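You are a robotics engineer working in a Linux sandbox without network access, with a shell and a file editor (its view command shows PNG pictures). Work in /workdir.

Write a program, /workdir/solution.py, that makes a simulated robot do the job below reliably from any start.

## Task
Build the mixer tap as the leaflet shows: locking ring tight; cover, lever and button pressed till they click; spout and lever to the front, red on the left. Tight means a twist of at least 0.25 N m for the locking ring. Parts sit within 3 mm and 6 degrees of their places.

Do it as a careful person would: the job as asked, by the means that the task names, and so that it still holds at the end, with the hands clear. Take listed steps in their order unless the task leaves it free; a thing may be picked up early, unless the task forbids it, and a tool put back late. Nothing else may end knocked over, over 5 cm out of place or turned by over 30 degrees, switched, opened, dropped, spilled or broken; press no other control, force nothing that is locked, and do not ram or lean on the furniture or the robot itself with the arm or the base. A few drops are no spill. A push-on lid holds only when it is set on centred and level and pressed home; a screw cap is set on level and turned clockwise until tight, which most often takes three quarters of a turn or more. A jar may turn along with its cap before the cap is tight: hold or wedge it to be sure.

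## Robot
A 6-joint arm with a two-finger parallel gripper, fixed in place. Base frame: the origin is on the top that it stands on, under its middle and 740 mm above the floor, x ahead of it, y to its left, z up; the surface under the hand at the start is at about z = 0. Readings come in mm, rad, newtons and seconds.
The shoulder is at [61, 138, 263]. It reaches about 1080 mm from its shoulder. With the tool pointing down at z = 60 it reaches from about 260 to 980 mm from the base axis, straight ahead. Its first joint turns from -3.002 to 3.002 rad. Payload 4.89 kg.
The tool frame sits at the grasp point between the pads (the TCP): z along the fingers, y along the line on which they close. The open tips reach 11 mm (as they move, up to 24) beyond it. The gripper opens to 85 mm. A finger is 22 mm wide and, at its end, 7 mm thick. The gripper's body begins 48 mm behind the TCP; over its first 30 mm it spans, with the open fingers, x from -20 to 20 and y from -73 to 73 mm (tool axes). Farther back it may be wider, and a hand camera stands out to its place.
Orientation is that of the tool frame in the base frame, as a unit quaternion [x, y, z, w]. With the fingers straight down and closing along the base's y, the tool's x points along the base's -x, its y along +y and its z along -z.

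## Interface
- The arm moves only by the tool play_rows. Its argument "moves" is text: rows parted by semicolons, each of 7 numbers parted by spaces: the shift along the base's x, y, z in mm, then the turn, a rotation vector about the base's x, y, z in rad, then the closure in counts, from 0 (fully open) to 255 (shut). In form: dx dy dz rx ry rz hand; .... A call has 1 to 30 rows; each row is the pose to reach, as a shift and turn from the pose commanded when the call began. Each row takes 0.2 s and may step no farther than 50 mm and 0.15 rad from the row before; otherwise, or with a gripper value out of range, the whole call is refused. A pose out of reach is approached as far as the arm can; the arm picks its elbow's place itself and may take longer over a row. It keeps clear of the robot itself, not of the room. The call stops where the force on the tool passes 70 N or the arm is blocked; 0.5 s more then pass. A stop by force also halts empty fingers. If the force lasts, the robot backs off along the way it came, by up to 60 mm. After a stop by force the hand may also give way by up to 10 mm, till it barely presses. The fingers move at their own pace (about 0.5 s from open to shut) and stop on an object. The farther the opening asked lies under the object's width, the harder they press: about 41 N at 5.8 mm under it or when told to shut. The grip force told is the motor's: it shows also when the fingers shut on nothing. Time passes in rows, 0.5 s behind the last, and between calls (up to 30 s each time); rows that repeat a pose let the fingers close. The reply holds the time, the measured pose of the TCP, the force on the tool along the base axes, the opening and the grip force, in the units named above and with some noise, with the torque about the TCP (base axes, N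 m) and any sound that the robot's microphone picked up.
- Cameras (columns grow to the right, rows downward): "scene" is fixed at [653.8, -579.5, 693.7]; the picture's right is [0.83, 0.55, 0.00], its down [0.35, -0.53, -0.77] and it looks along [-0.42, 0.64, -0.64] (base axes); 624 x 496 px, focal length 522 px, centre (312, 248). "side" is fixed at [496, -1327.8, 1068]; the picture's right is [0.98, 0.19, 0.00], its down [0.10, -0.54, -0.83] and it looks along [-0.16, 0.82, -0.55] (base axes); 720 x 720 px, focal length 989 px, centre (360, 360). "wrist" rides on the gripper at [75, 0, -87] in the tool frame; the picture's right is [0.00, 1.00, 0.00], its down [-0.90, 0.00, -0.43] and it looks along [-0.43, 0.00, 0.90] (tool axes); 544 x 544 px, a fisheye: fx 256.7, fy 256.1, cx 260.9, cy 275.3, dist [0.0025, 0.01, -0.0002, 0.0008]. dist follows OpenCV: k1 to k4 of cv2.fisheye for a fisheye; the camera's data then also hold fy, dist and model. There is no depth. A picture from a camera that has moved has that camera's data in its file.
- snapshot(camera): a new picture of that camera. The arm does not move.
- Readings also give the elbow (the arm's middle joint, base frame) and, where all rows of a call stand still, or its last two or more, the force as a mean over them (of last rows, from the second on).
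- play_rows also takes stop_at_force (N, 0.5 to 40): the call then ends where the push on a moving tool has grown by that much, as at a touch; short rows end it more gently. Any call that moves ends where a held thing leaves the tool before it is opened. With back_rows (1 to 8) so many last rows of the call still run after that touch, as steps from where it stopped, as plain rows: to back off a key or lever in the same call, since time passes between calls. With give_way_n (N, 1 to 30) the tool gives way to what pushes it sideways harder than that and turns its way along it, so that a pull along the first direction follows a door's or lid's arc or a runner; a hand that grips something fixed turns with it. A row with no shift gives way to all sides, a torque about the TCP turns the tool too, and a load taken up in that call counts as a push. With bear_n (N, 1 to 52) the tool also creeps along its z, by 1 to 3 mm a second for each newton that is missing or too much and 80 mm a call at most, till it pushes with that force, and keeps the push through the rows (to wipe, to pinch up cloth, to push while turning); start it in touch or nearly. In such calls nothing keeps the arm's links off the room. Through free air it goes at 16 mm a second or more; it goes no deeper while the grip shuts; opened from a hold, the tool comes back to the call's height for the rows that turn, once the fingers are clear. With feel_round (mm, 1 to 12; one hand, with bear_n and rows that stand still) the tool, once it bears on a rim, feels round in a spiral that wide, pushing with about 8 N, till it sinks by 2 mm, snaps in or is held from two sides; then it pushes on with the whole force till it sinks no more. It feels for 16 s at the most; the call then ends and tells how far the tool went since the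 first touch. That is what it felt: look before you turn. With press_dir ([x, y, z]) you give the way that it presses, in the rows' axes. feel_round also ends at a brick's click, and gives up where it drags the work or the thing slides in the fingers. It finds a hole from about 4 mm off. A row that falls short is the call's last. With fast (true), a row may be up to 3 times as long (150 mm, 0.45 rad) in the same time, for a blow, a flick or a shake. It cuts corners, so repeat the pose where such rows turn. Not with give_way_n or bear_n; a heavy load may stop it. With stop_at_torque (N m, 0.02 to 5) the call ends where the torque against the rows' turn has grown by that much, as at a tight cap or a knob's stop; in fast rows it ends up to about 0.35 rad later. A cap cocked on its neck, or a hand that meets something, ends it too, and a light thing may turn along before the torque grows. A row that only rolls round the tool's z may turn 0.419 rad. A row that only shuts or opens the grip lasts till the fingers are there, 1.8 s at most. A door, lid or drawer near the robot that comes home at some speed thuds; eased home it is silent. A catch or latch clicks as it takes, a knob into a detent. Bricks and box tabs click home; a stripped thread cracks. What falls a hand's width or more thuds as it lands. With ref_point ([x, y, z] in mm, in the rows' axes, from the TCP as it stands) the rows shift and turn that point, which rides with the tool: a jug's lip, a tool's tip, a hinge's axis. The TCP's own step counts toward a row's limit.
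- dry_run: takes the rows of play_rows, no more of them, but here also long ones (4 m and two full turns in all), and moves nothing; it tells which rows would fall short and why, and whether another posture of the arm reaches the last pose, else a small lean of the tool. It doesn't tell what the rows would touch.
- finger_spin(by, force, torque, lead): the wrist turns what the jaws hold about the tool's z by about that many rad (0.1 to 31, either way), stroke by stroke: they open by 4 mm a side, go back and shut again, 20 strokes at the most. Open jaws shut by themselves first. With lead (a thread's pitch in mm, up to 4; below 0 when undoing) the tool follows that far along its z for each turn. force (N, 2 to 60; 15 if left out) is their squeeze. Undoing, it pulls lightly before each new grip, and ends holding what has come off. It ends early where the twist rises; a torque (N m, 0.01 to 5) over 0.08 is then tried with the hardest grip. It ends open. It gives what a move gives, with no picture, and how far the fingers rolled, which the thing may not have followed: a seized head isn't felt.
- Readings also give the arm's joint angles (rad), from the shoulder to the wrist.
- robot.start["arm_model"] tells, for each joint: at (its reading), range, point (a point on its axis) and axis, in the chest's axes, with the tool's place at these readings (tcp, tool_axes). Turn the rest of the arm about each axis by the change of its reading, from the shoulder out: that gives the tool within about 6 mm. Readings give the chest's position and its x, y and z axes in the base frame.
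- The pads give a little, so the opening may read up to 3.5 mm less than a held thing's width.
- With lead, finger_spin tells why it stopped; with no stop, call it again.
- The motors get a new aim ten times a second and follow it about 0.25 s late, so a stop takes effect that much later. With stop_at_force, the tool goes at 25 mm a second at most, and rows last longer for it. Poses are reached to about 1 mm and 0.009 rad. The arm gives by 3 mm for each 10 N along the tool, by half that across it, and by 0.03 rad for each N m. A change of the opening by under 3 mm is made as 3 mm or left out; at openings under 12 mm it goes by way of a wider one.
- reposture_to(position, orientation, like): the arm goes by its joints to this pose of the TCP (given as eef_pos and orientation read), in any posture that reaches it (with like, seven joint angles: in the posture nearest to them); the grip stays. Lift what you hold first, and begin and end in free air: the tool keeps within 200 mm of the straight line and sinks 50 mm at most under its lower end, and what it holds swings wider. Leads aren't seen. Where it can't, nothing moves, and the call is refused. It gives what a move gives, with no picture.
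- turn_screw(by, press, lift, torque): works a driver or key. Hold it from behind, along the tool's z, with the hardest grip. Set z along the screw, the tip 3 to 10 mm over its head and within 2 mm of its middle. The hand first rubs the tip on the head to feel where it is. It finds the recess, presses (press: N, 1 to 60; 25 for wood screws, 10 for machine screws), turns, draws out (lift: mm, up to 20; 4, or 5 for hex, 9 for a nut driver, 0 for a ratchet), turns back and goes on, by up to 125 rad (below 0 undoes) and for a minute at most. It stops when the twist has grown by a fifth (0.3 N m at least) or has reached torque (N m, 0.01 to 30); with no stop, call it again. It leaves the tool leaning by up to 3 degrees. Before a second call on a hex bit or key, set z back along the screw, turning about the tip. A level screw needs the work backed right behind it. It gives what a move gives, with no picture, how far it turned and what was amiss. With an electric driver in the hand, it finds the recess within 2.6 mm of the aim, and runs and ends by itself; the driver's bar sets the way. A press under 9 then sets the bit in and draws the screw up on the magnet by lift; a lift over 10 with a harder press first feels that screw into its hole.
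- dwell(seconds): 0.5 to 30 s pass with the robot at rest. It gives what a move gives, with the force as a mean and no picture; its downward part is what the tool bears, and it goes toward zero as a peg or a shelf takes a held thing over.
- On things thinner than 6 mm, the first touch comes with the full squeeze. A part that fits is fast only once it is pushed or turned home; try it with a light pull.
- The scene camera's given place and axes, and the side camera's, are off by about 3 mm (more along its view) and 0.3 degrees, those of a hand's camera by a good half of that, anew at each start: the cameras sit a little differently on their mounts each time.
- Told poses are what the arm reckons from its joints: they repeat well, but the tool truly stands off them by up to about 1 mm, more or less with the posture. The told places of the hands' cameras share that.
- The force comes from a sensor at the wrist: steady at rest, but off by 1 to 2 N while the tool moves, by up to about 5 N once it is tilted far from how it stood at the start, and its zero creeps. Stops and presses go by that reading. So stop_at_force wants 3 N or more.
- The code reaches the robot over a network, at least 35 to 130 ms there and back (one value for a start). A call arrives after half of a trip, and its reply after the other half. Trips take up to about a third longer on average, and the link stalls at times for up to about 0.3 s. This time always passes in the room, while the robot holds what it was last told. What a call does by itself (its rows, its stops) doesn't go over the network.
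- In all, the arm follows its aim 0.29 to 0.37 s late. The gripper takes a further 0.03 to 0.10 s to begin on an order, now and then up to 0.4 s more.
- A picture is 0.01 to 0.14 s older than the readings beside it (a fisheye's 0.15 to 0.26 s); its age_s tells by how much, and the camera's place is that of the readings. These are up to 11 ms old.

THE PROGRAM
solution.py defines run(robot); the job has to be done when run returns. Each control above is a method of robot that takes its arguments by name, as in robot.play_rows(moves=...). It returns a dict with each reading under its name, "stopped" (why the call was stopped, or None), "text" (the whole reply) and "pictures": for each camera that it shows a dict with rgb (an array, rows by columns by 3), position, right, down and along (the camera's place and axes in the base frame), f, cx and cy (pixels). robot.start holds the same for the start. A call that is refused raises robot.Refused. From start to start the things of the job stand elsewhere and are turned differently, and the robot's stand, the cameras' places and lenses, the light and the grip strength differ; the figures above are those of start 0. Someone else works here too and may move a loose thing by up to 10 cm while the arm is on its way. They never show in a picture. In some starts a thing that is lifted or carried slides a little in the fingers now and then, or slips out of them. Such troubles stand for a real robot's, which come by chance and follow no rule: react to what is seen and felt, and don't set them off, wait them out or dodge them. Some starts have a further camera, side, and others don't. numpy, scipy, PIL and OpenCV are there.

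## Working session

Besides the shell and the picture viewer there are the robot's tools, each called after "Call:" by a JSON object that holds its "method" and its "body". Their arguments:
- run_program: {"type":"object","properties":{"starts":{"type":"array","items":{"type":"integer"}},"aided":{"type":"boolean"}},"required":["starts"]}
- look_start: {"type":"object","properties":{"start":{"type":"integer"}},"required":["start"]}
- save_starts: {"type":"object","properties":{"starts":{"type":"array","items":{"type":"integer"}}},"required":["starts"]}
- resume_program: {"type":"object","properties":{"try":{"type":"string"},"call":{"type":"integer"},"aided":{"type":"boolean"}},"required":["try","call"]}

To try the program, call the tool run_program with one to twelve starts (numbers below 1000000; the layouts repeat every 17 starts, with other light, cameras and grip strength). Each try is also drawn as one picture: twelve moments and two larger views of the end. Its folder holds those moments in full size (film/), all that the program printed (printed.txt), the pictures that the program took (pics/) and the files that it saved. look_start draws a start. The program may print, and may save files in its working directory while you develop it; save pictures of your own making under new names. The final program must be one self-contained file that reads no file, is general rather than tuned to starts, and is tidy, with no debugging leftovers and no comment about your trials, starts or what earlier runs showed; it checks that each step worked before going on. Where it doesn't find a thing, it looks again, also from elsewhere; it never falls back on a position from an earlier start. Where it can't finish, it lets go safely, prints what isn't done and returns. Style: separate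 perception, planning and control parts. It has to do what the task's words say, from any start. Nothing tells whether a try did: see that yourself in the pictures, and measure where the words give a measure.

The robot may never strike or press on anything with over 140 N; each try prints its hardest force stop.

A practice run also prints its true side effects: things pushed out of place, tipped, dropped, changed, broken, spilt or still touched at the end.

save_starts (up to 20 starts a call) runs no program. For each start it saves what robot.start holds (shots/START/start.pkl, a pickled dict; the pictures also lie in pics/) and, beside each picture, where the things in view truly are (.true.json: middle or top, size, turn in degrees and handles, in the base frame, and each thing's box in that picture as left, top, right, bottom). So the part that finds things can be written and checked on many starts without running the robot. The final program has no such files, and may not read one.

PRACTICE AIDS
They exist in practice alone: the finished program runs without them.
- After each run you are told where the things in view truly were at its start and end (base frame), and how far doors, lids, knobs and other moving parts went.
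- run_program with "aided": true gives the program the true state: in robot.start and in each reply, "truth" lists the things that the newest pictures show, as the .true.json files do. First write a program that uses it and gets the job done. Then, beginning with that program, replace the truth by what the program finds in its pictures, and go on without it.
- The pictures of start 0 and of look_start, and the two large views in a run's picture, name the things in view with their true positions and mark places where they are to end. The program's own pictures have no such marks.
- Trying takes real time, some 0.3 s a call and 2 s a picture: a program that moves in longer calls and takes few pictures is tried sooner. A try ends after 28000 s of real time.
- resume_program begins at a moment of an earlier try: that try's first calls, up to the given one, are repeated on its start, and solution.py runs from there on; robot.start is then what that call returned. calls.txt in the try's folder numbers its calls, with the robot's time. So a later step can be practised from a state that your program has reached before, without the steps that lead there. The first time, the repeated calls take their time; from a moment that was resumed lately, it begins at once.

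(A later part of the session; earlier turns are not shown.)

```bash
cd /workdir && cat src/d_route.py src/e_plan.py src/f_arm.py
```

```text
# ------------------------------------------------------------------ planning: what is in the way
# Obstacles are upright columns, one row each: x, y, radius, height of the top.

FIRST_AXIS = np.array([60.0, 0.0])
STAND = np.array([(x, y, 20, 100) for x in range(-100, 131, 23) for y in range(-195, 111, 17)
                  if x == 130 or y in (-195, 111)], float)


def columns(shape, pose):
    """Columns that enclose a part."""
    spots = [(0, 0, shape.height, shape.radius)]
    if shape.bar_tip:
        length, half_width, z = shape.bar_tip
        spots += [(x, 0, z, half_width + 2) for x in np.linspace(shape.radius, length - 5, 9)]
    spots = np.array(spots, float)
    return np.insert(apply(pose, spots[:, :3]), 2, spots[:, 3], axis=1)


def leaflet_columns(body):
    """The leaflet leans back from a line behind the tap."""
    spots = apply(body, [(-95 - back, side, min(20 + 2 * back, 270))
                         for back in range(0, 181, 20) for side in range(-290, 291, 29)])
    return np.insert(spots, 2, 18, axis=1)


def hand_points(opening):
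    """Points on the underside of the fingers, the gripper's body and the camera, in the tool's frame."""
    half, tip = opening / 2, tip_reach(opening)
    profile = [(11, half, tip), (11, half + 7.5, tip), (11, half + 9, tip - 18), (14, half + 14, tip - 30),
               (19, half + 24, tip - 45), (19, half / 2 + 46, -35), (20, 63 + opening / 8.5, -48), (38, 20, -48)]
    points = [(x * along, y * side, z) for x, y, z in profile for along in (-1, 0, 1) for side in (-1, 1)]
    return np.array(points + [(x, y, -65) for x in (60, 100) for y in (-25, 0, 25)])


def underside(shape):
    points = [arc(shape.radius, 0, 8)[:, :3]]
    if shape.bar_tip:
        length, _, z = shape.bar_tip
        points.append(line((shape.radius, 0, z / 3), (length + 5, 0, z / 2), 6)[:, :3])
    return np.vstack(points)


def gaps(points, obstacles):
    """Level and upright distance from each point to each column."""
    level = np.linalg.norm(points[:, None, :2] - obstacles[:, :2], axis=2) - obstacles[:, 2]
    return level, points[:, None, 2] - obstacles[:, 3]


def clearance(points, obstacles):
    return np.maximum(*gaps(points, obstacles)).min()


def everywhere(height):
    """One column that covers the whole worktop."""
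    return np.array([(0, 0, 5000, height)], float)


def safe_height(pose, points, obstacles):
    """The lowest TCP height here at which these points of the tool pass over everything."""
    level, above = gaps(apply(pose, points), obstacles)
    return pose[2, 3] + np.max(14 - above[level < 28])


# ------------------------------------------------------------------ planning: routes

WRIST_OFFSET = 131.0
ROLL_LIMIT = 2.85
INNER_RADIUS = 295.0


def radius_of(place):
    return np.linalg.norm(np.asarray(place)[:2] - FIRST_AXIS)


def first_joint(place):
    x, y = np.asarray(place)[:2] - FIRST_AXIS
    return np.arctan2(y, x) - np.arcsin(min(1.0, WRIST_OFFSET / np.hypot(x, y)))


def neutral_yaw(place):
    """The tool's heading at this place when the wrist's roll is in the middle of its range."""
    return first_joint(place) + np.pi


def ceiling(place):
    """How high the TCP may be here before the elbow leans back into the pole on the robot's stand."""
    forearm = np.sqrt(max(radius_of(place) ** 2 - WRIST_OFFSET ** 2, 0)) - 25
    return 439 - np.sqrt(392 ** 2 - forearm ** 2) if first_joint(place) > 0.42 and forearm < 392 else np.inf


def split_tool(pose):
    """The wrist's roll and the remaining lean (a rotation vector in tool axes) of a tool pose."""
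    _, _, z, w = Rotation.from_matrix(pose[:3, :3] @ np.diag([1.0, -1.0, -1.0])).as_quat()
    yaw = 2 * np.arctan2(z, w)
    lean = Rotation.from_matrix(tool_pose((0, 0, 0), yaw)[:3, :3].T @ pose[:3, :3]).as_rotvec()
    return wrap(neutral_yaw(pose[:3, 3]) - yaw), lean


def outward(place, distance):
    return place + np.append(place[:2] - FIRST_AXIS, 0) * distance / radius_of(place)


def route(start, goal, points, obstacles):
    """Waypoints: straight up, over the obstacles and round the robot, straight down."""
    (roll0, lean0), (roll1, lean1) = split_tool(start), split_tool(goal)
    a, b = start[:3, 3], goal[:3, 3]
    length = np.linalg.norm((b - a)[:2])
    shares = np.linspace(0, 1, int(max(length / 25, abs(roll1 - roll0) / 0.25)) + 2)
    places = a + np.outer(shares, b - a)
    detours = 1.5 * length * np.minimum(shares, 1 - shares)

    def pose_at(place, share):
        level = tool_pose(place, neutral_yaw(place) - roll0 - (roll1 - roll0) * share)
        return level @ pose_of(axes=turn(lean0 + (lean1 - lean0) * share))

    for _ in range(3):
        floors = np.array([safe_height(pose_at(*at), points, obstacles) for at in zip(places, shares)])
        floors = np.minimum(np.maximum.accumulate(floors), np.maximum.accumulate(floors[::-1])[::-1])
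        for k, floor in enumerate(floors):
            while detours[k] > 5 and (radius_of(places[k]) < INNER_RADIUS or ceiling(places[k]) < floor):
                places[k], detours[k] = outward(places[k], 5), detours[k] - 5
    places[:, 2] = np.maximum(floors, np.minimum(places[:, 2], [ceiling(place) for place in places]))
    return [pose_at(*at) for at in zip(places, shares)] + [goal]


def blend(start, end, share):
    place = start[:3, 3] + (end[:3, 3] - start[:3, 3]) * share
    return pose_of(place, turn(turn_between(start, end) * share) @ start[:3, :3])


def in_steps(start, waypoints, step, swing=0.13):
    """The way through the waypoints, cut into poses no more than step and swing apart."""
    way = [start, *waypoints]
    sizes = [max(np.linalg.norm(b[:3, 3] - a[:3, 3]) / step, np.linalg.norm(turn_between(a, b)) / swing, 1e-6)
             for a, b in zip(way, way[1:])]
    ends = np.cumsum([0, *sizes])
    count = int(np.ceil(ends[-1]))
    spots = np.interp(np.arange(1, count) * ends[-1] / count, ends, np.arange(len(way)))
    return [blend(way[int(spot)], way[int(spot) + 1], spot % 1) for spot in spots] + [way[-1]]


def viewpoints(target, height, turns=(0, -1, 1, -2, 2), setbacks=(75, 115, 155)):
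    """Tool poses from which the hand camera sees the target; with a setback of 75 it is right above it."""
    for setback in setbacks:
        for angle in turns:
            yaw = neutral_yaw(target) + angle
            place = target - unit(yaw) * setback
            yield tool_pose((*place[:2], max(min(height, ceiling(place)), 0.7 * height)), yaw)


# ------------------------------------------------------------------ planning: the steps and their grasps

ANY_WAY = np.arange(0, 360, 15) * DEG
CLEAR_OF_BAR = np.array([0, 15, -15, 30, -30, 180, 165, -165, 150, -150]) * DEG
OVER_BAR = np.array([90, 80, 100, -90, -80, -100]) * DEG  # one finger over the bar, so that it can't sag
ON_FLATS = np.array([0, 90, 180, 270]) * DEG


@dataclass(eq=False)
class Step:
    """One step of the leaflet. Heights are those of the part's underside, unless said otherwise."""
    shape: Shape
    width: float        # the opening read when the part is held
    tips: float         # the fingertips' height above the part's underside
    grips: np.ndarray   # headings of the tool, from the part's front, at which it can be held
    entry: float        # the height at which it first meets the tap
    release: float      # the height at which it is let go
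    seat: float         # the height at which it ends
    spread: float       # the opening at which the fingertips touch its top
    clicks: bool = False

    @property
    def opening(self):
        return self.width + 13

    @property
    def engaged(self):
        """How far short of the release it may stop and still be sure to be on the tap."""
        return 0.4 * (self.entry - self.release)

    @property
    def pads(self):
        """The middle of the pads' touch on the part, in the tool's frame."""
        return UP * (tip_reach(self.width) - (self.shape.height - self.tips) / 2)


STEPS = [
    Step(SLIP_RING, 53.0, 1.5, ANY_WAY, entry=105, release=51, seat=35, spread=45),
    Step(SPOUT, 52.0, 41.0, OVER_BAR, entry=105, release=43, seat=43, spread=46),
    Step(CARTRIDGE, 9.2, 54.0, ON_FLATS, entry=105, release=75, seat=75, spread=0),
    Step(LOCKING_RING, 50.0, 8.0, ANY_WAY, entry=122, release=100, seat=96, spread=28),
    Step(COVER, 58.5, 8.0, ANY_WAY, entry=121, release=97, seat=96, spread=28, clicks=True),
    Step(LEVER, 39.5, 8.0, CLEAR_OF_BAR, entry=147, release=132, seat=131, spread=0, clicks=True),
    Step(BUTTON, 17.9, 8.5, ANY_WAY, entry=159, release=152, seat=152, spread=0, clicks=True),
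]
SPOUT_STEP = STEPS[1]
SPOUT_END = tool_pose((114, 0, 43), 0, -0.45) @ pose_of(-UP * 18)  # the fingers astride the spout's end, in its frame


def grip_on(step, yaw, lean):
    """The tool's pose in the part's frame when it holds the part."""
    pads = tool_pose(UP * (step.tips + 4 + 8 * abs(lean)), yaw, lean)
    return pads @ pose_of(UP * (4 - tip_reach(step.width)))


def alike(tool, other):
    """Whether two grasps put the fingers in much the same places."""
    return np.linalg.norm((tool - other)[:3, 3]) < 8 and abs(tool[:3, 1] @ other[:3, 1]) > 0.97


def levelled(shape, pose):
    """The part's pose raised just off its support and set upright."""
    middle = apply(pose, UP * shape.height / 3)
    return upright(middle + UP * (2 + shape.radius * np.sin(tilt_of(pose)) - shape.height / 3), heading(pose))


def over_tap(step, held, body, height):
    """The tool's pose that has the held part on the tap's axis at this height, facing the front."""
    tool = body @ pose_of(UP * height) @ np.linalg.inv(held)
    if step.shape.keyed:
        return tool
    return nudge(np.r_[0, 0, 0, UP * (heading(body) - heading(tool))], body[:3, 3]) @ tool


def grasps(step, pose, body, obstacles):
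    """Ways to hold the part, as tool poses in its frame; the roomiest and most upright come first."""
    options = []
    hand = hand_points(step.opening)
    for yaw in step.grips:
        for lean in (0, 0.2, -0.2, 0.4, -0.4, 0.55, -0.55):
            grip = grip_on(step, yaw, lean)
            at_tap = over_tap(step, np.linalg.inv(grip), body, step.seat)
            rolls = [abs(split_tool(tool)[0]) for tool in (pose @ grip, at_tap)]
            room = clearance(apply(pose @ grip, hand), obstacles)
            if max(rolls) < ROLL_LIMIT:
                cost = (60 * abs(lean) - min(room, 14) - 4 * min(room, 2) + 0.5 * rolls[0]
                        + 1.5 * abs(wrap(heading(at_tap) - heading(body))))
                options.append((cost, grip))
    return [grip for _, grip in sorted(options, key=lambda option: option[0])]


# ------------------------------------------------------------------ control: the arm

GIVE = 0.3  # mm that the arm yields for each newton along the tool


class Setback(Exception):
    """A step went wrong and has to be begun again."""


class GiveUp(Exception):
    """The job can't be finished."""


class Arm:
    """Absolute moves on top of play_rows; keeps track of the commanded pose."""

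    def __init__(self, robot):
        self.robot = robot
        self.reading = robot.start
        self.adopt_measured()
        self.asked = self.width
        self.free_force = 0.0
        self.clicks = 0

    @property
    def closure(self):
        """The gripper's counts for the opening asked."""
        return int(round(np.interp(self.asked, [0, 17.9, 35.3, 52.1, 65.2, 85.1], [255, 200, 150, 100, 60, 0])))

    @property
    def measured(self):
        return pose_of(self.reading["eef_pos"], Rotation.from_quat(self.reading["orientation"]).as_matrix())

    @property
    def width(self):
        return self.reading["grip_width"]

    @property
    def z(self):
        return self.reading["eef_pos"][2]

    @property
    def push(self):
        """How hard the tool presses down."""
        return self.reading["wrist_force"][2] - self.free_force

    def holds(self):
        return self.reading["gripper_force"] > 5 and self.width > max(self.asked + 4, 3)

    def tare(self):
        self.free_force = self.reading["wrist_force"][2]

    def note(self, reply):
        self.reading = reply
        sounds = [text for text in reply["text"].splitlines() if text.startswith("heard")]
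        self.clicks += any("snap" in text or "click" in text for text in sounds)
        extra = [t for t in reply['text'].splitlines() if not t.startswith(('time_s', 'eef_pos', 'orientation', 'wrist_force', 'moment', 'grip_width', 'gripper_force', 'joint', 'elbow', 'chest', 'mean', 'picture', 'truth'))]  # DBG
        log('      t%.0f %s F%s w%.1f %s' % (reply['time_s'], np.round(reply['eef_pos'], 1), np.round(reply['wrist_force'], 1), self.width, ' / '.join(extra).replace('the commanded pose now lies on the row', '').replace('the force on the tool changed by as much as was asked', 'FORCE')[:200]))  # DBG
        return reply

    def adopt_measured(self):
        self.pose, self.samples = self.measured, 0

    def rows(self, poses):
        return "; ".join(
            "%.2f %.2f %.2f %.5f %.5f %.5f %d"
            % (*(pose[:3, 3] - self.pose[:3, 3]), *turn_between(self.pose, pose), self.closure)
            for pose in poses)

    def send(self, poses, **options):
        """One call; False if it was stopped."""
        reply = self.note(self.robot.play_rows(moves=self.rows(poses), **options))
        self.pose = poses[-1]
        return not reply["stopped"]

    def play(self, poses):
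        """Runs through the poses in free air; False if the arm was stopped or fell short."""
        for first in range(0, len(poses), 15):
            arrived = self.send(poses[first:first + 15])
            off = np.linalg.norm(self.measured[:3, 3] - self.pose[:3, 3])
            if not arrived or off > 4 or np.linalg.norm(turn_between(self.pose, self.measured)) > 0.03:
                self.adopt_measured()
                return False
            self.samples = min(self.samples + 1, 5)
            self.pose = blend(self.pose, self.measured, 1 / self.samples)
        return True

    def follow(self, waypoints, step=36.0):
        return self.play(in_steps(self.pose, waypoints, step) + [waypoints[-1]])

    def settle(self, pose):
        """A short move that ends exactly at the pose, also after the tool was pushed aside."""
        for _ in range(3):
            self.follow([pose], 6.0)
            if np.linalg.norm((self.measured - pose)[:3, 3]) < 0.9:
                break

    def reaches(self, waypoints):
        some = waypoints[:-2:len(waypoints) // 20 + 2] + waypoints[-2:]
        return "every row is in reach" in self.robot.dry_run(moves=self.rows(some))["text"]

    def lower(self, z, force, step):
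        """Straight down to this height; False if it met something before."""
        poses = in_steps(self.pose, [at_height(self.pose, z)], step)
        for first in range(0, len(poses), 30):
            if not self.send(poses[first:first + 30], stop_at_force=force):
                self.pose = at_height(self.pose, self.z - GIVE * max(self.push, 0))
                return False
        return True

    def bear(self, force, rows=6, spin=0.0, **options):
        """Presses straight down with this force, perhaps turning, and then stops pressing."""
        poses = [self.pose @ upright((0, 0, 0), spin * (k + 1) / rows) for k in range(rows)]
        self.send(poses, bear_n=force, press_dir=[0, 0, -1], **options)
        pressed = self.z
        for _ in range(3):
            if self.push > 2.5:
                self.send([shifted(self.pose, UP * GIVE * self.push)] * 2)
        self.adopt_measured()
        return pressed

    def rise(self, z, step=15.0):
        """Straight up to this height, out of whatever the tool is touching."""
        return z <= self.pose[2, 3] or self.follow([at_height(self.pose, z)], step)

    def set_opening(self, opening):
        self.asked = opening
        self.send([self.pose] * 2)

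    def spin(self, angle, torque, lead):
        """Screws what the jaws hold; tells how far it went and whether the torque was reached."""
        reply = self.note(self.robot.finger_spin(by=angle, force=30, torque=torque, lead=lead))
        self.adopt_measured()
        self.asked = self.width
        return abs(reply["fingers rolled"]), "torque asked" in (reply["stopped"] or "")

    def picture(self, camera="wrist"):
        log('      picture')  # DBG
        reply = self.robot.snapshot(camera=camera)
        for t in reply.get('truth', []):  # DBG
            old = TRUTH.get(t['name']); TRUTH[t['name']] = t  # DBG
            if old and np.linalg.norm(np.subtract(t['centre'], old['centre'])) > 2.5: log('   TRUTH', t['name'], old['centre'], '->', t['centre'], 'yaw', old['yaw'], t['yaw'], 'tilt', t['tilt'])  # DBG
        return reply["pictures"][camera]
```

```bash
cd /workdir && cat src/g_job.py
```

```text
# ------------------------------------------------------------------ control: the job

LOOKOUT_HEIGHT = 350.0
PEG_TOP = 40.0
BOARD_PLACES = [(50, -290, 0), (50, 290, 0)]
OTHER_PLACES = [(60, 0, 0), (170, -150, 0), (170, 150, 0), (40, -430, 0), (40, 430, 0)]
HOME = 2.5          # a part that stops within this height of its place is home
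TIGHT = 0.45        # N m
THREAD_LEAD = 1.5


class Job:
    def __init__(self, robot):
        self.arm = Arm(robot)
        self.mount = np.eye(4)  # the correction of the hand camera's place
        self.body = None        # the tap body's pose
        self.fixtures = STAND
        self.loose = {}         # the latest sighting of each part that lies about
        self.phantoms = []      # faint sightings that a closer look did not bear out
        self.built = []
        self.load = None        # the held part's sighting, in the tool's frame
        self.source = None      # its sighting where it was picked up
        self.lost_at = []       # where to look first for a part that has got away

    # ---- getting about

    def obstacles(self, without=None):
        things = [(shape, seen.pose) for shape, seen in self.loose.items() if shape is not without]
        if self.body is not None:
            things += [(BODY, self.body)] + [(step.shape, self.seat_of(step)) for step in self.built]
        return np.vstack([self.fixtures] + [columns(*thing) for thing in things])

    def airspace(self):
        """The obstacles for a journey: a loose part may have been moved to anywhere."""
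        tallest = max([PEG_TOP] + [BOARD_TOP + shape.height for shape in self.loose])
        return np.vstack([self.obstacles(), everywhere(tallest)])

    def seat_of(self, step):
        return self.body @ pose_of(UP * step.seat)

    def hand_and_load(self):
        points = hand_points(self.arm.width)
        return np.vstack([points, apply(self.load.pose, underside(self.load.shape))]) if self.load else points

    def way_to(self, goal):
        return route(self.arm.pose, goal, self.hand_and_load(), self.airspace())

    def go(self, goal):
        if not self.arm.follow(self.way_to(goal), 25.0 if self.load else 36.0):
            raise Setback("the arm was stopped on its way")

    def back_out(self, step=8.0):
        """Straight up till the hand and its load are clear of everything."""
        return self.arm.rise(safe_height(self.arm.pose, self.hand_and_load(), self.airspace()), step)

    def view(self):
        return View(self.arm.picture(), self.mount)

    def view_from(self, poses):
        """A picture from the first of these poses that is in reach, if any is."""
        for pose in poses:
            if abs(split_tool(pose)[0]) < ROLL_LIMIT and self.arm.reaches(self.way_to(pose)):
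                self.go(pose)
                return self.view()
        return None

    # ---- finding the tap body

    def lookouts(self):
        """Pictures of the whole worktop, from more and more places."""
        self.arm.rise(LOOKOUT_HEIGHT, 36.0)
        yield self.view()
        yield View(self.arm.picture("scene"))
        for bearing in (0.0, 0.7, -0.7, 1.3):
            place = np.append(FIRST_AXIS, LOOKOUT_HEIGHT) + 520 * unit(bearing)
            view = self.view_from([tool_pose(place, neutral_yaw(place))])
            if view:
                yield view

    def find_body(self):
        for view in self.lookouts():
            guess = candidates(view, BODY, pose_of((450, 100, 0)), 650)[0]
            if match(view, BODY, guess[None])[0] > 0.25 and self.measure_body(guess[:3, 3]):
                self.fixtures = np.vstack([STAND, leaflet_columns(self.body)])
                return
            self.arm.rise(LOOKOUT_HEIGHT, 36.0)
        raise Setback("the tap body is not to be seen")

    def measure_body(self, place):
        """Looks at the body from several sides, which also tells how the hand camera sits."""
        self.body = None
        above = self.view_from(viewpoints(place, 300, setbacks=(40, 90)))
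        seen = above and sighting([above], BODY, candidates(above, BODY, pose_of(place), 110)[0], STANDING)
        if not seen or seen.score < SEEN:
            return False
        self.body = seen.pose
        views = [self.view_from(viewpoints(seen.pose[:3, 3], height, [angle], [0]))
                 for angle, height in ((0.8, 220), (1.6, 150), (0, 150), (-1.6, 150))]
        views = [view for view in views if view]
        if len(views) < 3:
            return False
        pose, mount = fit(views, BODY.edges, seen.pose, STANDING, mount_slack=MOUNT,
                          reaches=(7, 5, 3, 2, 1.5, 1.5), lowest_row=FINGER_ROW)
        log('body', pose[:3, 3].round(1), '%.1f' % (heading(pose) / DEG), mount[:3, 3].round(1), [round(float(match(view, BODY, pose[None])[0]), 2) for view in views])  # DBG
        if min(match(view, BODY, pose[None])[0] for view in views) < SEEN:
            return False
        self.body, self.mount = pose, mount
        return True

    def track_body(self, view):
        """Takes the body's place from its plate in this picture; tells how far it has moved."""
        seen = sighting([view], PLATE, self.body, STANDING)
        if seen.score < 0.55:
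            guess = candidates(view, PLATE, self.body, 115, np.arange(-24, 25, 4) * DEG)[0]
            seen = max(seen, sighting([view], PLATE, guess, STANDING), key=lambda one: one.score)
        log('   plate %.2f' % seen.score, delta(self.body, self.body, seen.pose, PLATE))  # DBG
        if seen.score < 0.3:
            raise Setback("the tap's plate is not to be seen")
        moved = np.linalg.norm((seen.pose - self.body)[:2, 3])
        self.body = seen.pose
        return moved

    # ---- finding the parts

    def survey(self, wanted):
        """Looks over the worktop, place after place, till the wanted parts are found."""
        shapes = [step.shape for step in STEPS if step not in self.built]
        places = [*self.lost_at, *apply(self.body, BOARD_PLACES + OTHER_PLACES)]
        self.lost_at, found = [], []
        for count, (height, place) in enumerate(product((250, 190), places)):
            if TRUTH and count > 3 and len(wanted) == 1: raise GiveUp('lost')  # DBG
            view = self.view_from(viewpoints(place, height))
            if view is None:
                continue
            for shape in shapes:
                thorough = shape in wanted and (len(wanted) == 1 or count > 1 and shape not in self.loose)
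                found += sightings(view, shape, place, 200, shape.rests if thorough else shape.rests[:1])
            record('survey', view, shape=wanted[0].name, place=place)  # DBG
            found = [one for one in found if not any(one.repeats(phantom) for phantom in self.phantoms)]
            self.loose = tell_apart(found + list(self.loose.values()))
            log('survey', count, {s.name: (o.pose[:3, 3].round().tolist(), round(o.score, 2)) for s, o in self.loose.items()})  # DBG
            if all(shape in self.loose and (self.loose[shape].score > SURE or count > 2) for shape in wanted):
                return

    def dismiss(self, shape, reason):
        seen = self.loose.pop(shape)
        if seen.score < SURE:
            self.phantoms.append(seen)
        else:
            self.lost_at = [seen.pose[:3, 3]]
        raise Setback(f"the {shape.name} {reason}")

    def spot(self, view, shape):
        """The part in a close picture: where it was, or else anywhere near by. Tells how far it has moved."""
        last = self.loose[shape]
        seen = sighting([view], shape, candidates(view, shape, last.pose, 8)[0])
        if seen.score < 0.6:
            others = [other for other in self.loose.values() if other is not last]
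            found = sightings(view, shape, last.pose[:3, 3], 125, shape.rests)
            seen = tell_apart(found + [seen], others).get(shape, seen)
        log('   spot', shape.name, '%.2f' % seen.score, shape.top(seen.pose).round(1), 'tilt %.1f' % (tilt_of(seen.pose) / DEG), delta(np.eye(4), last.pose, seen.pose, shape))  # DBG
        record('spot', view, shape=shape.name, pose=seen.pose)  # DBG
        if seen.score < SEEN:
            self.dismiss(shape, "is not where it was")
        self.loose[shape] = seen
        return np.linalg.norm(shape.top(seen.pose) - shape.top(last.pose))

    def inspect(self, shape):
        """Close pictures of a loose part, taken while it lay still."""
        if shape not in self.loose:
            self.survey([shape])
        for _ in range(4):
            if shape not in self.loose:
                break
            top = shape.top(self.loose[shape].pose)
            views = [self.view_from(viewpoints(top, top[2] + 70))]
            if views[0] is None:
                self.dismiss(shape, "is out of reach")
            if self.spot(views[0], shape) < 25:
                return self.find_lug(views) if shape is CARTRIDGE else views
        raise Setback(f"the {shape.name} is not to be seen")

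    def find_lug(self, views):
        """Looks round the cartridge till its lug shows."""
        seen = self.loose[CARTRIDGE]
        top = CARTRIDGE.top(seen.pose)
        for angle in (0.0, 2.1, -2.1, 1.0, -1.0, 2.7):
            view = self.view_from(viewpoints(top, top[2] + 45, [angle], [0, 30]))
            if view:
                views.append(view)
                seen = sighting(views, CARTRIDGE, seen.pose)
                pose = with_lug_in_front(views, seen.pose)
                if pose is not None:
                    self.loose[CARTRIDGE] = Sighting(CARTRIDGE, pose, seen.score)
                    return views
        raise Setback("the cartridge's lug is not to be seen")

    # ---- taking a part

    def choose_grip(self, step, failed):
        pose = self.loose[step.shape].pose
        for grip in grasps(step, pose, self.body, self.obstacles(without=step.shape)):
            tool = pose @ grip
            if any(alike(tool, other) for other in failed):
                continue
            at_tap = over_tap(step, np.linalg.inv(grip), self.body, step.release)
            if self.arm.reaches(self.way_to(tool)) and self.arm.reaches(self.way_to(at_tap)):
                log('   grip yaw %.0f lean %.0f room %.1f' % (heading(grip) / DEG, np.arccos(min(1, -grip[2, 2])) / DEG, clearance(apply(tool, hand_points(step.opening)), self.obstacles(step.shape))))  # DBG
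                return grip
        failed.clear()
        self.dismiss(step.shape, "is out of reach")

    def approach(self, step, failed):
        """Brings the hand over the part and measures it once more from there; gives the grip."""
        shape = step.shape
        views = self.inspect(shape)
        grip = self.choose_grip(step, failed)
        pose = self.loose[shape].pose
        above = shifted(pose @ grip, UP * (shape.height - step.tips + 42))
        self.go(above)
        last_views = [self.view()]
        seen = sighting(views + last_views, shape, pose)
        log('   both %.2f' % seen.score, shape.top(seen.pose).round(1), 'tilt %.1f' % (tilt_of(seen.pose) / DEG), delta(np.eye(4), pose, seen.pose, shape))  # DBG
        record('above', last_views[0], shape=shape.name, pose=seen.pose)  # DBG
        if seen.score < SEEN:  # glare can wash out one view of a shiny part
            top = shape.top(pose)
            last_views = [self.view_from(viewpoints(top, top[2] + 70, (1.5, -1.5, 0), (20, 110))) or self.view()]
            seen = sighting(views + last_views, shape, pose)
            log('   again %.2f' % seen.score)  # DBG
            if seen.score < SEEN:
                raise Setback(f"the {shape.name} has moved")
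            self.go(above)
        self.loose[shape] = settled(views + last_views, seen)
        log('   settled %.2f' % self.loose[shape].score, delta(np.eye(4), seen.pose, self.loose[shape].pose, shape))  # DBG
        return grip

    def take(self, step, failed):
        """Picks the part up; grasps that went wrong are noted in failed and not tried again."""
        arm, shape = self.arm, step.shape
        arm.asked = 85
        grip = self.approach(step, failed)
        pose = self.loose[shape].pose
        tool = pose @ grip
        arm.asked = step.opening
        arm.follow([shifted(tool, UP * (shape.height - step.tips + 12))], 15.0)
        arm.tare()
        if not arm.lower(tool[2, 3] - min(1.5, step.tips - 1.5), 4, 3.0) or arm.push > 3:
            failed.append(tool)
            raise Setback(f"the fingers met something beside the {shape.name}")
        arm.send([tool] * 2)
        held = np.linalg.inv(arm.measured) @ pose
        held[1, 3] -= (held @ (0, 0, step.tips, 1))[1]
        arm.set_opening(max(step.width - 10, 0))
        if abs(arm.width - step.width) > 3:
            failed.append(tool)
            raise Setback(f"the fingers did not close on the {shape.name}")
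        self.source = self.loose.pop(shape)
        self.load = Sighting(shape, held, self.source.score)
        if not (arm.follow([levelled(shape, arm.pose @ held) @ np.linalg.inv(held)], 4.0) and self.back_out()):
            raise Setback(f"the {shape.name} was not lifted")

    def check_load(self, step):
        if abs(self.arm.width - step.width) > 4:
            raise Setback(f"the {step.shape.name} has slipped out")

    def let_go(self):
        """Puts a held part back where it came from, and lifts the open hand clear."""
        arm = self.arm
        if self.load and arm.holds():
            tool = self.source.pose @ np.linalg.inv(self.load.pose)
            self.back_out()
            arm.follow(self.way_to(shifted(tool, UP * PEG_TOP)), 25.0)
            arm.tare()
            if not arm.lower(tool[2, 3] - 8, 5, 2.5) and arm.z > tool[2, 3] + 12:
                arm.bear(9, feel_round=5)
            self.loose[self.load.shape] = self.source
        elif self.load:
            self.lost_at = [(self.source.pose[:3, 3] + arm.pose[:3, 3]) / 2, arm.pose[:3, 3], self.source.pose[:3, 3]]
        self.load = None
        arm.set_opening(min(arm.width + 12, 85))
        self.back_out(15.0)

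    # ---- putting it on the tap

    def line_up(self, step, slid_across):
        """Brings the held part over the tap, by pictures of both; gives the tool's pose at the release."""
        stack = max([BODY.height] + [done.seat + done.shape.height for done in self.built])
        for _ in range(4):
            self.go(over_tap(step, self.load.pose, self.body, stack + 18))
            self.check_load(step)
            view, held = self.view(), self.load.pose
            moved = self.track_body(view)
            slide = np.cross(held[:3, 2], (0, 1, 0)) if slid_across else -held[:3, 2]
            self.load = in_hand(view, step.shape, self.arm.measured, held, step.pads, slide)
            if self.load.score < 0.3:
                self.load.pose = held
                raise Setback(f"the {step.shape.name} has turned in the fingers")
            if moved < 10 and np.linalg.norm(turn_between(held, self.load.pose)) < 12 * DEG:
                break
        return over_tap(step, self.load.pose, self.body, step.release)

    def feed(self, step, goal):
        """Lowers the held part towards the goal, feeling for the way in; tells how far short it stays."""
        arm, clicks = self.arm, self.arm.clicks
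        arm.follow([shifted(goal, UP * (step.entry - step.release + 22))], 12.0)
        arm.follow([shifted(goal, UP * (step.entry - step.release + 6))], 8.0)
        arm.tare()
        log('   aim off', (arm.measured - goal)[:2, 3].round(2), 'goal z %.1f' % goal[2, 3])  # DBG
        free = arm.lower(goal[2, 3] - (0 if step.shape is SLIP_RING else 6), 6, 2.5)
        log('   lowered gap %.1f' % (arm.z - goal[2, 3]))  # DBG
        for reach, near_enough in ((3, max(HOME, step.release - step.seat)), (5, step.engaged)):
            self.check_load(step)
            if not free and arm.clicks == clicks and arm.z > goal[2, 3] + near_enough:
                arm.bear(12, feel_round=reach)
                log('   felt gap %.1f' % (arm.z - goal[2, 3]))  # DBG
        self.check_load(step)
        return 0.0 if arm.clicks > clicks else arm.z - goal[2, 3]

    def put_on(self, step):
        """Sets the held part on the tap and lets go of it there."""
        slid_across = False
        for _ in range(3):
            gap = self.feed(step, self.line_up(step, slid_across))
            if gap < step.engaged:
                self.arm.set_opening(step.opening)
                self.load = None
                return
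            # Where the part stands on the rim, its height is known, so the next picture tells the rest.
            miss = gap - (step.entry - step.release)
            slid_across = abs(miss) < 8
            if slid_across:
                self.load.pose = self.load.pose @ pose_of(-UP * miss)
            self.back_out()
        raise Setback(f"the {step.shape.name} does not go on")

    # ---- making it fast

    def touch_top(self, step):
        """Sets the fingertips on the part's top; tells how far above its place that is."""
        arm = self.arm
        height = step.seat + step.shape.height + tip_reach(step.spread)
        over = tool_pose((*self.body[:2, 3], height + 14), heading(arm.pose))
        arm.rise(over[2, 3])
        arm.asked = step.spread
        arm.settle(over)
        arm.set_opening(step.spread)
        arm.tare()
        arm.lower(height - 6, 5, 2.0)
        log('   top gap %.1f' % (arm.z - height))  # DBG
        return arm.z - height

    def is_fast(self, step):
        """Tries the part with a light pull."""
        arm, grip = self.arm, self.seat_of(step) @ grip_on(step, 0, 0)
        self.back_out()
        arm.set_opening(step.opening)
        self.go(grip)
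        arm.set_opening(step.width - 10)
        fast = not arm.send(in_steps(grip, [shifted(grip, UP * 5)], 0.5), stop_at_force=5)
        arm.adopt_measured()
        arm.set_opening(step.opening)
        log('   fast', fast)  # DBG
        return fast

    def press(self, step, clicks):
        """Presses the part home with the fingertips; one that clicks must do so after this count."""
        arm = self.arm
        if step.clicks and arm.clicks > clicks:
            return
        gap = self.touch_top(step)
        if step.clicks:
            for force in (32, 45):
                if arm.clicks == clicks and gap < 2 * HOME:
                    arm.bear(force, rows=12)
            log('   pressed, clicks', arm.clicks - clicks)  # DBG
            home = arm.clicks > clicks or gap < HOME and self.is_fast(step)
        else:
            if gap > HOME:
                arm.bear(12)
                gap = self.touch_top(step)
            home = gap < HOME
        if not home:
            self.loose[step.shape] = Sighting(step.shape, shifted(self.seat_of(step), UP * gap), 1.0)
            raise Setback(f"the {step.shape.name} is not home")

    def tighten(self, step):
        """Starts the locking ring on its thread and screws it down till it is tight."""
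        arm = self.arm
        for _ in range(3):
            grip = self.body @ pose_of(UP * step.release) @ grip_on(step, 0, 0)
            arm.set_opening(step.opening)
            arm.settle(grip)
            arm.set_opening(step.width - 10)
            arm.bear(6, spin=1.5, stop_at_torque=0.4)
            arm.set_opening(step.opening)
            arm.settle(grip)
            rolled, tight = 0.0, False
            while not tight and rolled < 40:
                angle, tight = arm.spin(25, TIGHT, THREAD_LEAD)
                rolled += max(angle, 5)
            arm.set_opening(step.opening)
            log('   rolled %.1f' % rolled, tight)  # DBG
            if self.touch_top(step) < HOME and tight:
                return
            self.look_at_tap(step)
            if tight:
                arm.set_opening(step.opening)
                arm.settle(grip)
                arm.spin(-rolled - 3, 2 * TIGHT, -THREAD_LEAD)
        raise GiveUp("the locking ring does not get tight")

    def look_at_tap(self, step, yaw=0.0):
        self.back_out(15.0)
        self.arm.asked = 85
        self.go(self.body @ tool_pose((0, 0, step.seat + step.shape.height + 60), yaw))
        view = self.view()
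        self.track_body(view)
        record('seated', view, shape=step.shape.name, body=self.body)  # DBG
        s = sighting([view], step.shape, self.seat_of(step), np.array([.5, .5, 2, .01, .01, .1]))  # DBG
        log('   seated', step.shape.name, '%.2f' % s.score, delta(self.body, self.seat_of(step), s.pose, step.shape))  # DBG
        return view

    def spout_swing(self):
        """How far the spout is swung from the front, seen from a side where the lever doesn't hide it."""
        found = []
        for yaw in (np.pi / 2, -np.pi / 2):
            if abs(split_tool(self.body @ tool_pose((0, 0, 0), yaw))[0]) < ROLL_LIMIT:
                view = self.look_at_tap(self.built[-1], yaw)
                found.append(spout_on(view, self.seat_of(SPOUT_STEP)))
                log('   spout %.2f swing %.1f' % (found[-1].score, wrap(heading(found[-1].pose) - heading(self.body)) / DEG))  # DBG
        seen = max(found, key=lambda one: one.score)
        return wrap(heading(seen.pose) - heading(self.body)) if seen.score > SEEN else None

    def straighten_spout(self):
        """Swings the spout to the front if it points elsewhere; tells whether it is there."""
        arm = self.arm
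        for _ in range(3):
            swing = self.spout_swing()
            if swing is None or abs(swing) < 3 * DEG:
                return swing is not None
            way = [self.seat_of(SPOUT_STEP) @ upright((0, 0, 0), angle) @ SPOUT_END for angle in np.linspace(swing, 0, 12)]
            arm.asked = 50
            self.go(way[0] @ pose_of(-UP * 110))
            if arm.follow(way[:1], 8.0):
                arm.set_opening(28)
                arm.follow(way, 3.0)
            arm.set_opening(50)
            arm.follow([arm.pose @ pose_of(-UP * 110)], 15.0)
        return False

    # ---- a whole step

    def carry_out(self, step):
        failed = []
        for _ in range(8):
            try:
                log('STEP', step.shape.name)  # DBG
                self.take(step, failed)
                clicks = self.arm.clicks
                self.put_on(step)
                if step.shape is LOCKING_RING:
                    self.tighten(step)
                elif step.shape is not SLIP_RING:  # the spout's height tells whether that is home
                    self.press(step, clicks)
                self.built.append(step)
                self.back_out(15.0)
                return
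            except Setback as setback:
                print(f"Trying again: {setback}.")
                log(f"Trying again: {setback}.")  # DBG
                self.let_go()
        raise GiveUp(f"the {step.shape.name} could not be fitted")


def run(robot):
    job = Job(robot)
    try:
        job.find_body()
        job.survey([step.shape for step in STEPS])
        for step in STEPS:
            job.carry_out(step)
        print("The tap is built." if job.straighten_spout() else "Not done: the spout may not point to the front.")
    except (Setback, GiveUp, robot.Refused) as trouble:
        job.let_go()
        missing = [step.shape.name for step in STEPS if step not in job.built]
        print(f"Stopped: {trouble}. Not done: {', '.join(missing) or 'the check that the spout points to the front'}.")
    finally:  # DBG
        import pickle; pickle.dump(RECORD, open('log.pkl', 'wb')); open('log.txt', 'w').write('\n'.join(LOG) + '\n')  # DBG
    job.arm.rise(min(280, ceiling(job.arm.pose[:3, 3])))
```

```bash
cd /workdir && cat dev/sum.py dev/data.py dev/lib.py; ls runs | tail -30; ls runs/017_start21; python3 dev/sum.py 017 21 28 | cut -c1-260
```

```text
import sys,re,glob
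# compact digest of logs: sum.py RUN [starts...]
run=sys.argv[1]
for d in sorted(glob.glob(f'/workdir/runs/{run}_start*'),key=lambda d:int(d.split('start')[1])):
    s=d.split('start')[1]
    if len(sys.argv)>2 and s not in sys.argv[2:]: continue
    try: T=open(d+'/log.txt').read().splitlines()
    except Exception: print('==',s,'no log'); continue
    out=[]
    for t in T:
        u=t.strip()
        if u.startswith('STEP'): out.append('\n  '+u[5:9]+':')
        elif u.startswith('hand'):
            m=re.search(r'kept (\S+) \[(.*?)\] slid (\S+) \[(.*?)\]',u); k,sl=float(m[1]),float(m[3])
            v=(m[4] if sl>k+0.06 else m[2]).replace('|','').split()
            out.append(('SLID%.2f>%.2f'%(sl,k) if sl>k+0.06 else 'k%.2f'%k)+'(%s %s %s p%s y%s)'%(v[0],v[1],v[2],v[4],v[5]))
        elif u.startswith('lowered'): out.append('L'+u.split()[-1])
        elif u.startswith('felt'): out.append('F'+u.split()[-1])
        elif u.startswith('top gap'): out.append('T'+u.split()[-1])
        elif u.startswith('pressed'): out.append('P'+u.split()[-1])
        elif u.startswith('grip') and u.split()[4]!='0': out.append('lean'+u.split()[4])
        elif u.startswith(('rolled','Trying','fast','spout','again')): out.append(u.replace('Trying again: the ','!!'))
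        elif u.startswith('plate'):
            v=re.search(r'\[(.*?)\]',u)[1].replace('|','').split()
            if abs(float(v[0]))+abs(float(v[1]))>2.5: out.append('PLATE(%s,%s)'%(v[0],v[1]))
        elif u.startswith('spot'):
            v=re.findall(r'\[(.*?)\]',u)[-1].replace('|','').split()
            if abs(float(v[0]))+abs(float(v[1]))>10: out.append('MOVED(%s,%s)'%(v[0],v[1]))
        elif 'left the tool' in u: out.append('LEFT@z'+re.search(r'\[(.*?)\]',u)[1].split()[2])
        if 'heard' in u: out.append('<'+re.search(r'heard: ([^/]*)',u)[1].strip()+'>')
    print('==',s,' '.join(out))
import pickle, cv2, numpy as np, glob, os
def load(s, run='012'):
    L=pickle.load(open(f'/workdir/runs/{run}_start{s}/log.pkl','rb'))
    for l in L: l['pic']['rgb']=cv2.imdecode(np.frombuffer(l['pic']['rgb'],np.uint8),1)
    return L
STARTS=[0,1,2,3,4,6,7,8,10,15,16]
import sys,glob
exec(''.join(open(f).read() for f in sorted(glob.glob('/workdir/src/[abc]_*.py'))))
from data import *
from cam import tile
TN={'tap body':(BODY,22.5),'slip ring':(SLIP_RING,0),'swivel spout':(SPOUT,51),'ceramic cartridge':(CARTRIDGE,1.5),'locking ring':(LOCKING_RING,0),'dome cover':(COVER,0),'tap lever':(LEVER,40),'index button':(BUTTON,0)}
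def true_pose(T,n):
    t=T[n];sh,off=TN[n];f=np.radians(t['yaw']-90)
    return upright(np.array(t['centre'])*[1,1,0]-unit(f)*off,f)@(sh.rests[0] if sh is not BODY else np.eye(4))
def overlay(view,shape,pose,half=None,k=4,feat=None):
    u,_,sh=view.trace(*placed(pose[None],shape.edges if feat is None else feat));u=u[sh]
    c=(u.max(0)+u.min(0))/2; half=half or int(np.ptp(u,axis=0).max()/2+12); k=400/(2*half)
    u0=c-half
    M=np.array([[k,0,-k*u0[0]],[0,k,-k*u0[1]]],float)
    im=cv2.warpAffine(np.clip(view.image*165,0,255).astype(np.uint8),M,(400,400),flags=cv2.INTER_CUBIC)
    for q in (u-u0)*k:
        if np.all(np.abs(q)<5000): cv2.circle(im,(int(round(q[0]*8)),int(round(q[1]*8))),10,(255,0,255),-1,cv2.LINE_AA,3)
    return im
012_start6
012_start7
012_start8
012_start9
013_start5
014_start17
014_start18
014_start19
014_start20
014_start23
014_start25
014_start26
014_start32
015_start19
016_start17
016_start19
016_start20
016_start25
017_start21
017_start22
017_start24
017_start27
017_start28
017_start29
017_start30
017_start31
017_start33
017_start34
017_start35
017_start37
calls.txt
film
film.png
log.pkl
log.txt
pics
printed.txt
solution.py
== 21 
  slip: !!arm was stopped on its way. 
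  slip: !!slip ring is out of reach. 
  slip:
== 28 
  slip: k0.65(-0.9 -1.2 -0.6 p0.0 y0.1) L35.6 F-7.9 
  spou: again 0.35 !!spout has moved. 
  spou: again 0.30 !!spout has moved. 
  spou: again 0.26 !!spout has moved. 
  spou: again 0.30 !!spout has moved. 
  spou: again 0.29 !!spout has moved. 
  spou: again 0.29 !!spout has moved. 
  spou: again 0.28 !!spout has moved. 
  spou: again 0.30 !!spout has moved.
```

```bash
cd /workdir && cut -c1-330 runs/017_start21/log.txt | tail -40; echo; grep -v '^      ' runs/017_start28/log.txt | cut -c1-250 | sed -n 1,40p
```

```text
      t1 [444.6 182.9 350.1] F[-0.4 -0.3  0.6] w85.2 
      picture
      t4 [372.3 163.2 299.9] F[ 0.3 -0.4  0.3] w85.2 
      picture
      t7 [330.5 160.5 219.6] F[-0.2  0.   0.7] w85.2 
      picture
      t10 [331.3 160.6 150.6] F[-0.4 -0.2  1.5] w85.2 
      picture
      t14 [331.4 160.6 150.5] F[-0.4 -1.   1.1] w85.2 
      picture
      t17 [331.5 160.3 150.1] F[-0.3 -0.8  1.2] w85.2 
      picture
body [334. 164.  -0.] -135.0 [2.2 1.7 0.4] [0.7, 0.57, 0.6, 0.74]
      t22 [182.5 336.8 197.3] F[-0.4 -0.4  0.3] w85.2 
      t24 [130.1 398.9 250.1] F[ 0.2 -0.6  0.1] w85.2 
      picture
survey 0 {'slip ring': ([2.0, 314.0, 16.0], 0.91), 'spout': ([183.0, 280.0, 9.0], 0.61), 'cartridge': ([84.0, 419.0, 9.0], 0.49), 'lever': ([217.0, 161.0, 8.0], 0.43)}
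      t30 [408.4  76.8 250.3] F[-0.3 -0.5 -0.2] w85.2 
      t33 [ 570.5 -110.7  249.8] F[-1.  -0.1  0.7] w85.2 
      picture
survey 1 {'slip ring': ([2.0, 314.0, 16.0], 0.91), 'cover': ([519.0, -137.0, 9.0], 0.83), 'locking ring': ([468.0, -18.0, 8.0], 0.78), 'button': ([385.0, -55.0, 7.0], 0.73), 'lever': ([596.0, -109.0, 9.0], 0.64), 'spout': ([183.0, 280.0, 9.0], 0.61), 'cartridge': ([84.0, 419.0, 9.0], 0.49)}
      t38 [366.1 118.7 249.7] F[ 0.  -0.5  0.9] w85.2 
      picture
survey 2 {'slip ring': ([2.0, 314.0, 16.0], 0.91), 'locking ring': ([467.0, -17.0, 8.0], 0.87), 'cover': ([519.0, -137.0, 9.0], 0.83), 'button': ([385.0, -55.0, 7.0], 0.73), 'lever': ([596.0, -109.0, 9.0], 0.64), 'spout': ([183.0, 280.0, 9.0], 0.61), 'cartridge': ([84.0, 419.0, 9.0], 0.49)}
      t43 [179.9 170.7 249.6] F[ 0.5 -0.5  0.7] w85.2 
      picture
survey 3 {'slip ring': ([2.0, 314.0, 16.0], 0.91), 'spout': ([185.0, 279.0, 8.0], 0.89), 'locking ring': ([467.0, -17.0, 8.0], 0.87), 'cover': ([519.0, -137.0, 9.0], 0.83), 'button': ([385.0, -55.0, 7.0], 0.73), 'lever': ([596.0, -109.0, 9.0], 0.64), 'cartridge': ([84.0, 419.0, 9.0], 0.49)}
STEP slip ring
      t48 [187.6 216.3 125.3] F[ 0.6 -0.3  0.8] w85.2 out of reach, approached as far as the arm can: row 4 (row 4: the arm would meet the robot's body; short by 7.0 mm and 0.0 rad)
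Trying again: the arm was stopped on its way.
      t50 [187.6 216.3 125.3] F[ 0.5 -0.1  0.8] w85.2 
STEP slip ring
Trying again: the slip ring is out of reach.
      t53 [187.6 216.3 125.3] F[ 0.6 -0.3  0.9] w85.2 
STEP slip ring
      t62 [187.6 216.3 125.3] F[ 0.5 -0.2  0.9] w85.2 

body [353.5 -20.6   0. ] -179.9 [ 0.9 -0.3 -0.6] [0.74, 0.58, 0.54, 0.73]
survey 0 {'slip ring': ([235.0, 315.0, 16.0], 0.92), 'spout': ([384.0, 205.0, 8.0], 0.87), 'cartridge': ([305.0, 274.0, 7.0], 0.79)}
survey 1 {'slip ring': ([235.0, 315.0, 16.0], 0.92), 'spout': ([384.0, 205.0, 8.0], 0.87), 'cartridge': ([305.0, 274.0, 7.0], 0.79), 'locking ring': ([381.0, -287.0, 9.0], 0.78), 'lever': ([384.0, -389.0, 9.0], 0.76), 'cover': ([284.0, -307.0, 8.0], 
STEP slip ring
   spot slip ring 0.95 [235.7 315.2  23.4] tilt 1.0 [0.7 0.4 -0.3 | -0.3 -0.3 -0.0]
   grip yaw -165 lean 0 room 20.0
   both 0.79 [235.6 315.1  21.6] tilt 0.7 [-0.1 -0.1 -1.8 | 0.0 -0.6 2.7]
   settled 0.81 [-0.2 0.0 1.4 | -0.7 -0.1 -0.0]
   TRUTH slip ring [235.0, 315.0, 19.0] -> [354.0, -21.0, 129.0] yaw -84.0 -102.0 tilt 4
   plate 0.49 [-1.3 -0.0 -0.0 | -0.0 0.0 0.0]
   hand slip ring kept 0.65 [-0.9 -1.2 -0.6 | 0.1 0.0 0.1] slid 0.64 [-0.1 -0.8 -1.5 | 0.2 0.6 -0.1]
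   aim off [-0.32  0.21] goal z 72.4
   lowered gap 35.6
   felt gap -7.9
STEP spout
   TRUTH slip ring [354.0, -21.0, 129.0] -> [353.0, -21.0, 39.0] yaw -102.0 -100.0 tilt 0
   spot spout 0.61 [380.6 204.4  61. ] tilt 20.3 [0.5 -0.0 1.5 | 0.5 -15.9 -0.8]
   grip yaw 80 lean 0 room 28.8
   both 0.19 [380.8 204.4  60.3] tilt 18.1 [0.2 0.0 -0.6 | -1.1 2.2 -0.3]
   again 0.35
Trying again: the spout has moved.
STEP spout
   spot spout 0.64 [380.  203.5  59.4] tilt 18.0 [-0.6 -1.0 -1.5 | -0.9 2.3 -0.8]
   grip yaw 80 lean 0 room 28.6
   both 0.19 [380.  203.4  58.3] tilt 16.1 [0.0 -0.1 -1.2 | 0.1 1.9 0.1]
   again 0.30
Trying again: the spout has moved.
STEP spout
   spot spout 0.64 [380.8 203.7  57.9] tilt 15.7 [0.8 0.2 -1.5 | 0.6 2.3 0.4]
   grip yaw 80 lean 0 room 28.1
   both 0.19 [380.4 203.7  58.2] tilt 14.5 [-0.4 -0.0 0.3 | -0.7 1.1 -0.1]
   again 0.26
Trying again: the spout has moved.
STEP spout
   spot spout 0.63 [380.1 203.4  57.6] tilt 14.5 [-0.7 -0.3 -0.3 | -0.3 1.2 -0.2]
   grip yaw 80 lean 0 room 28.7
   both 0.19 [380.3 203.6  58. ] tilt 13.7 [0.2 0.2 0.4 | -0.6 0.8 -0.0]
   again 0.30
Trying again: the spout has moved.
STEP spout
```

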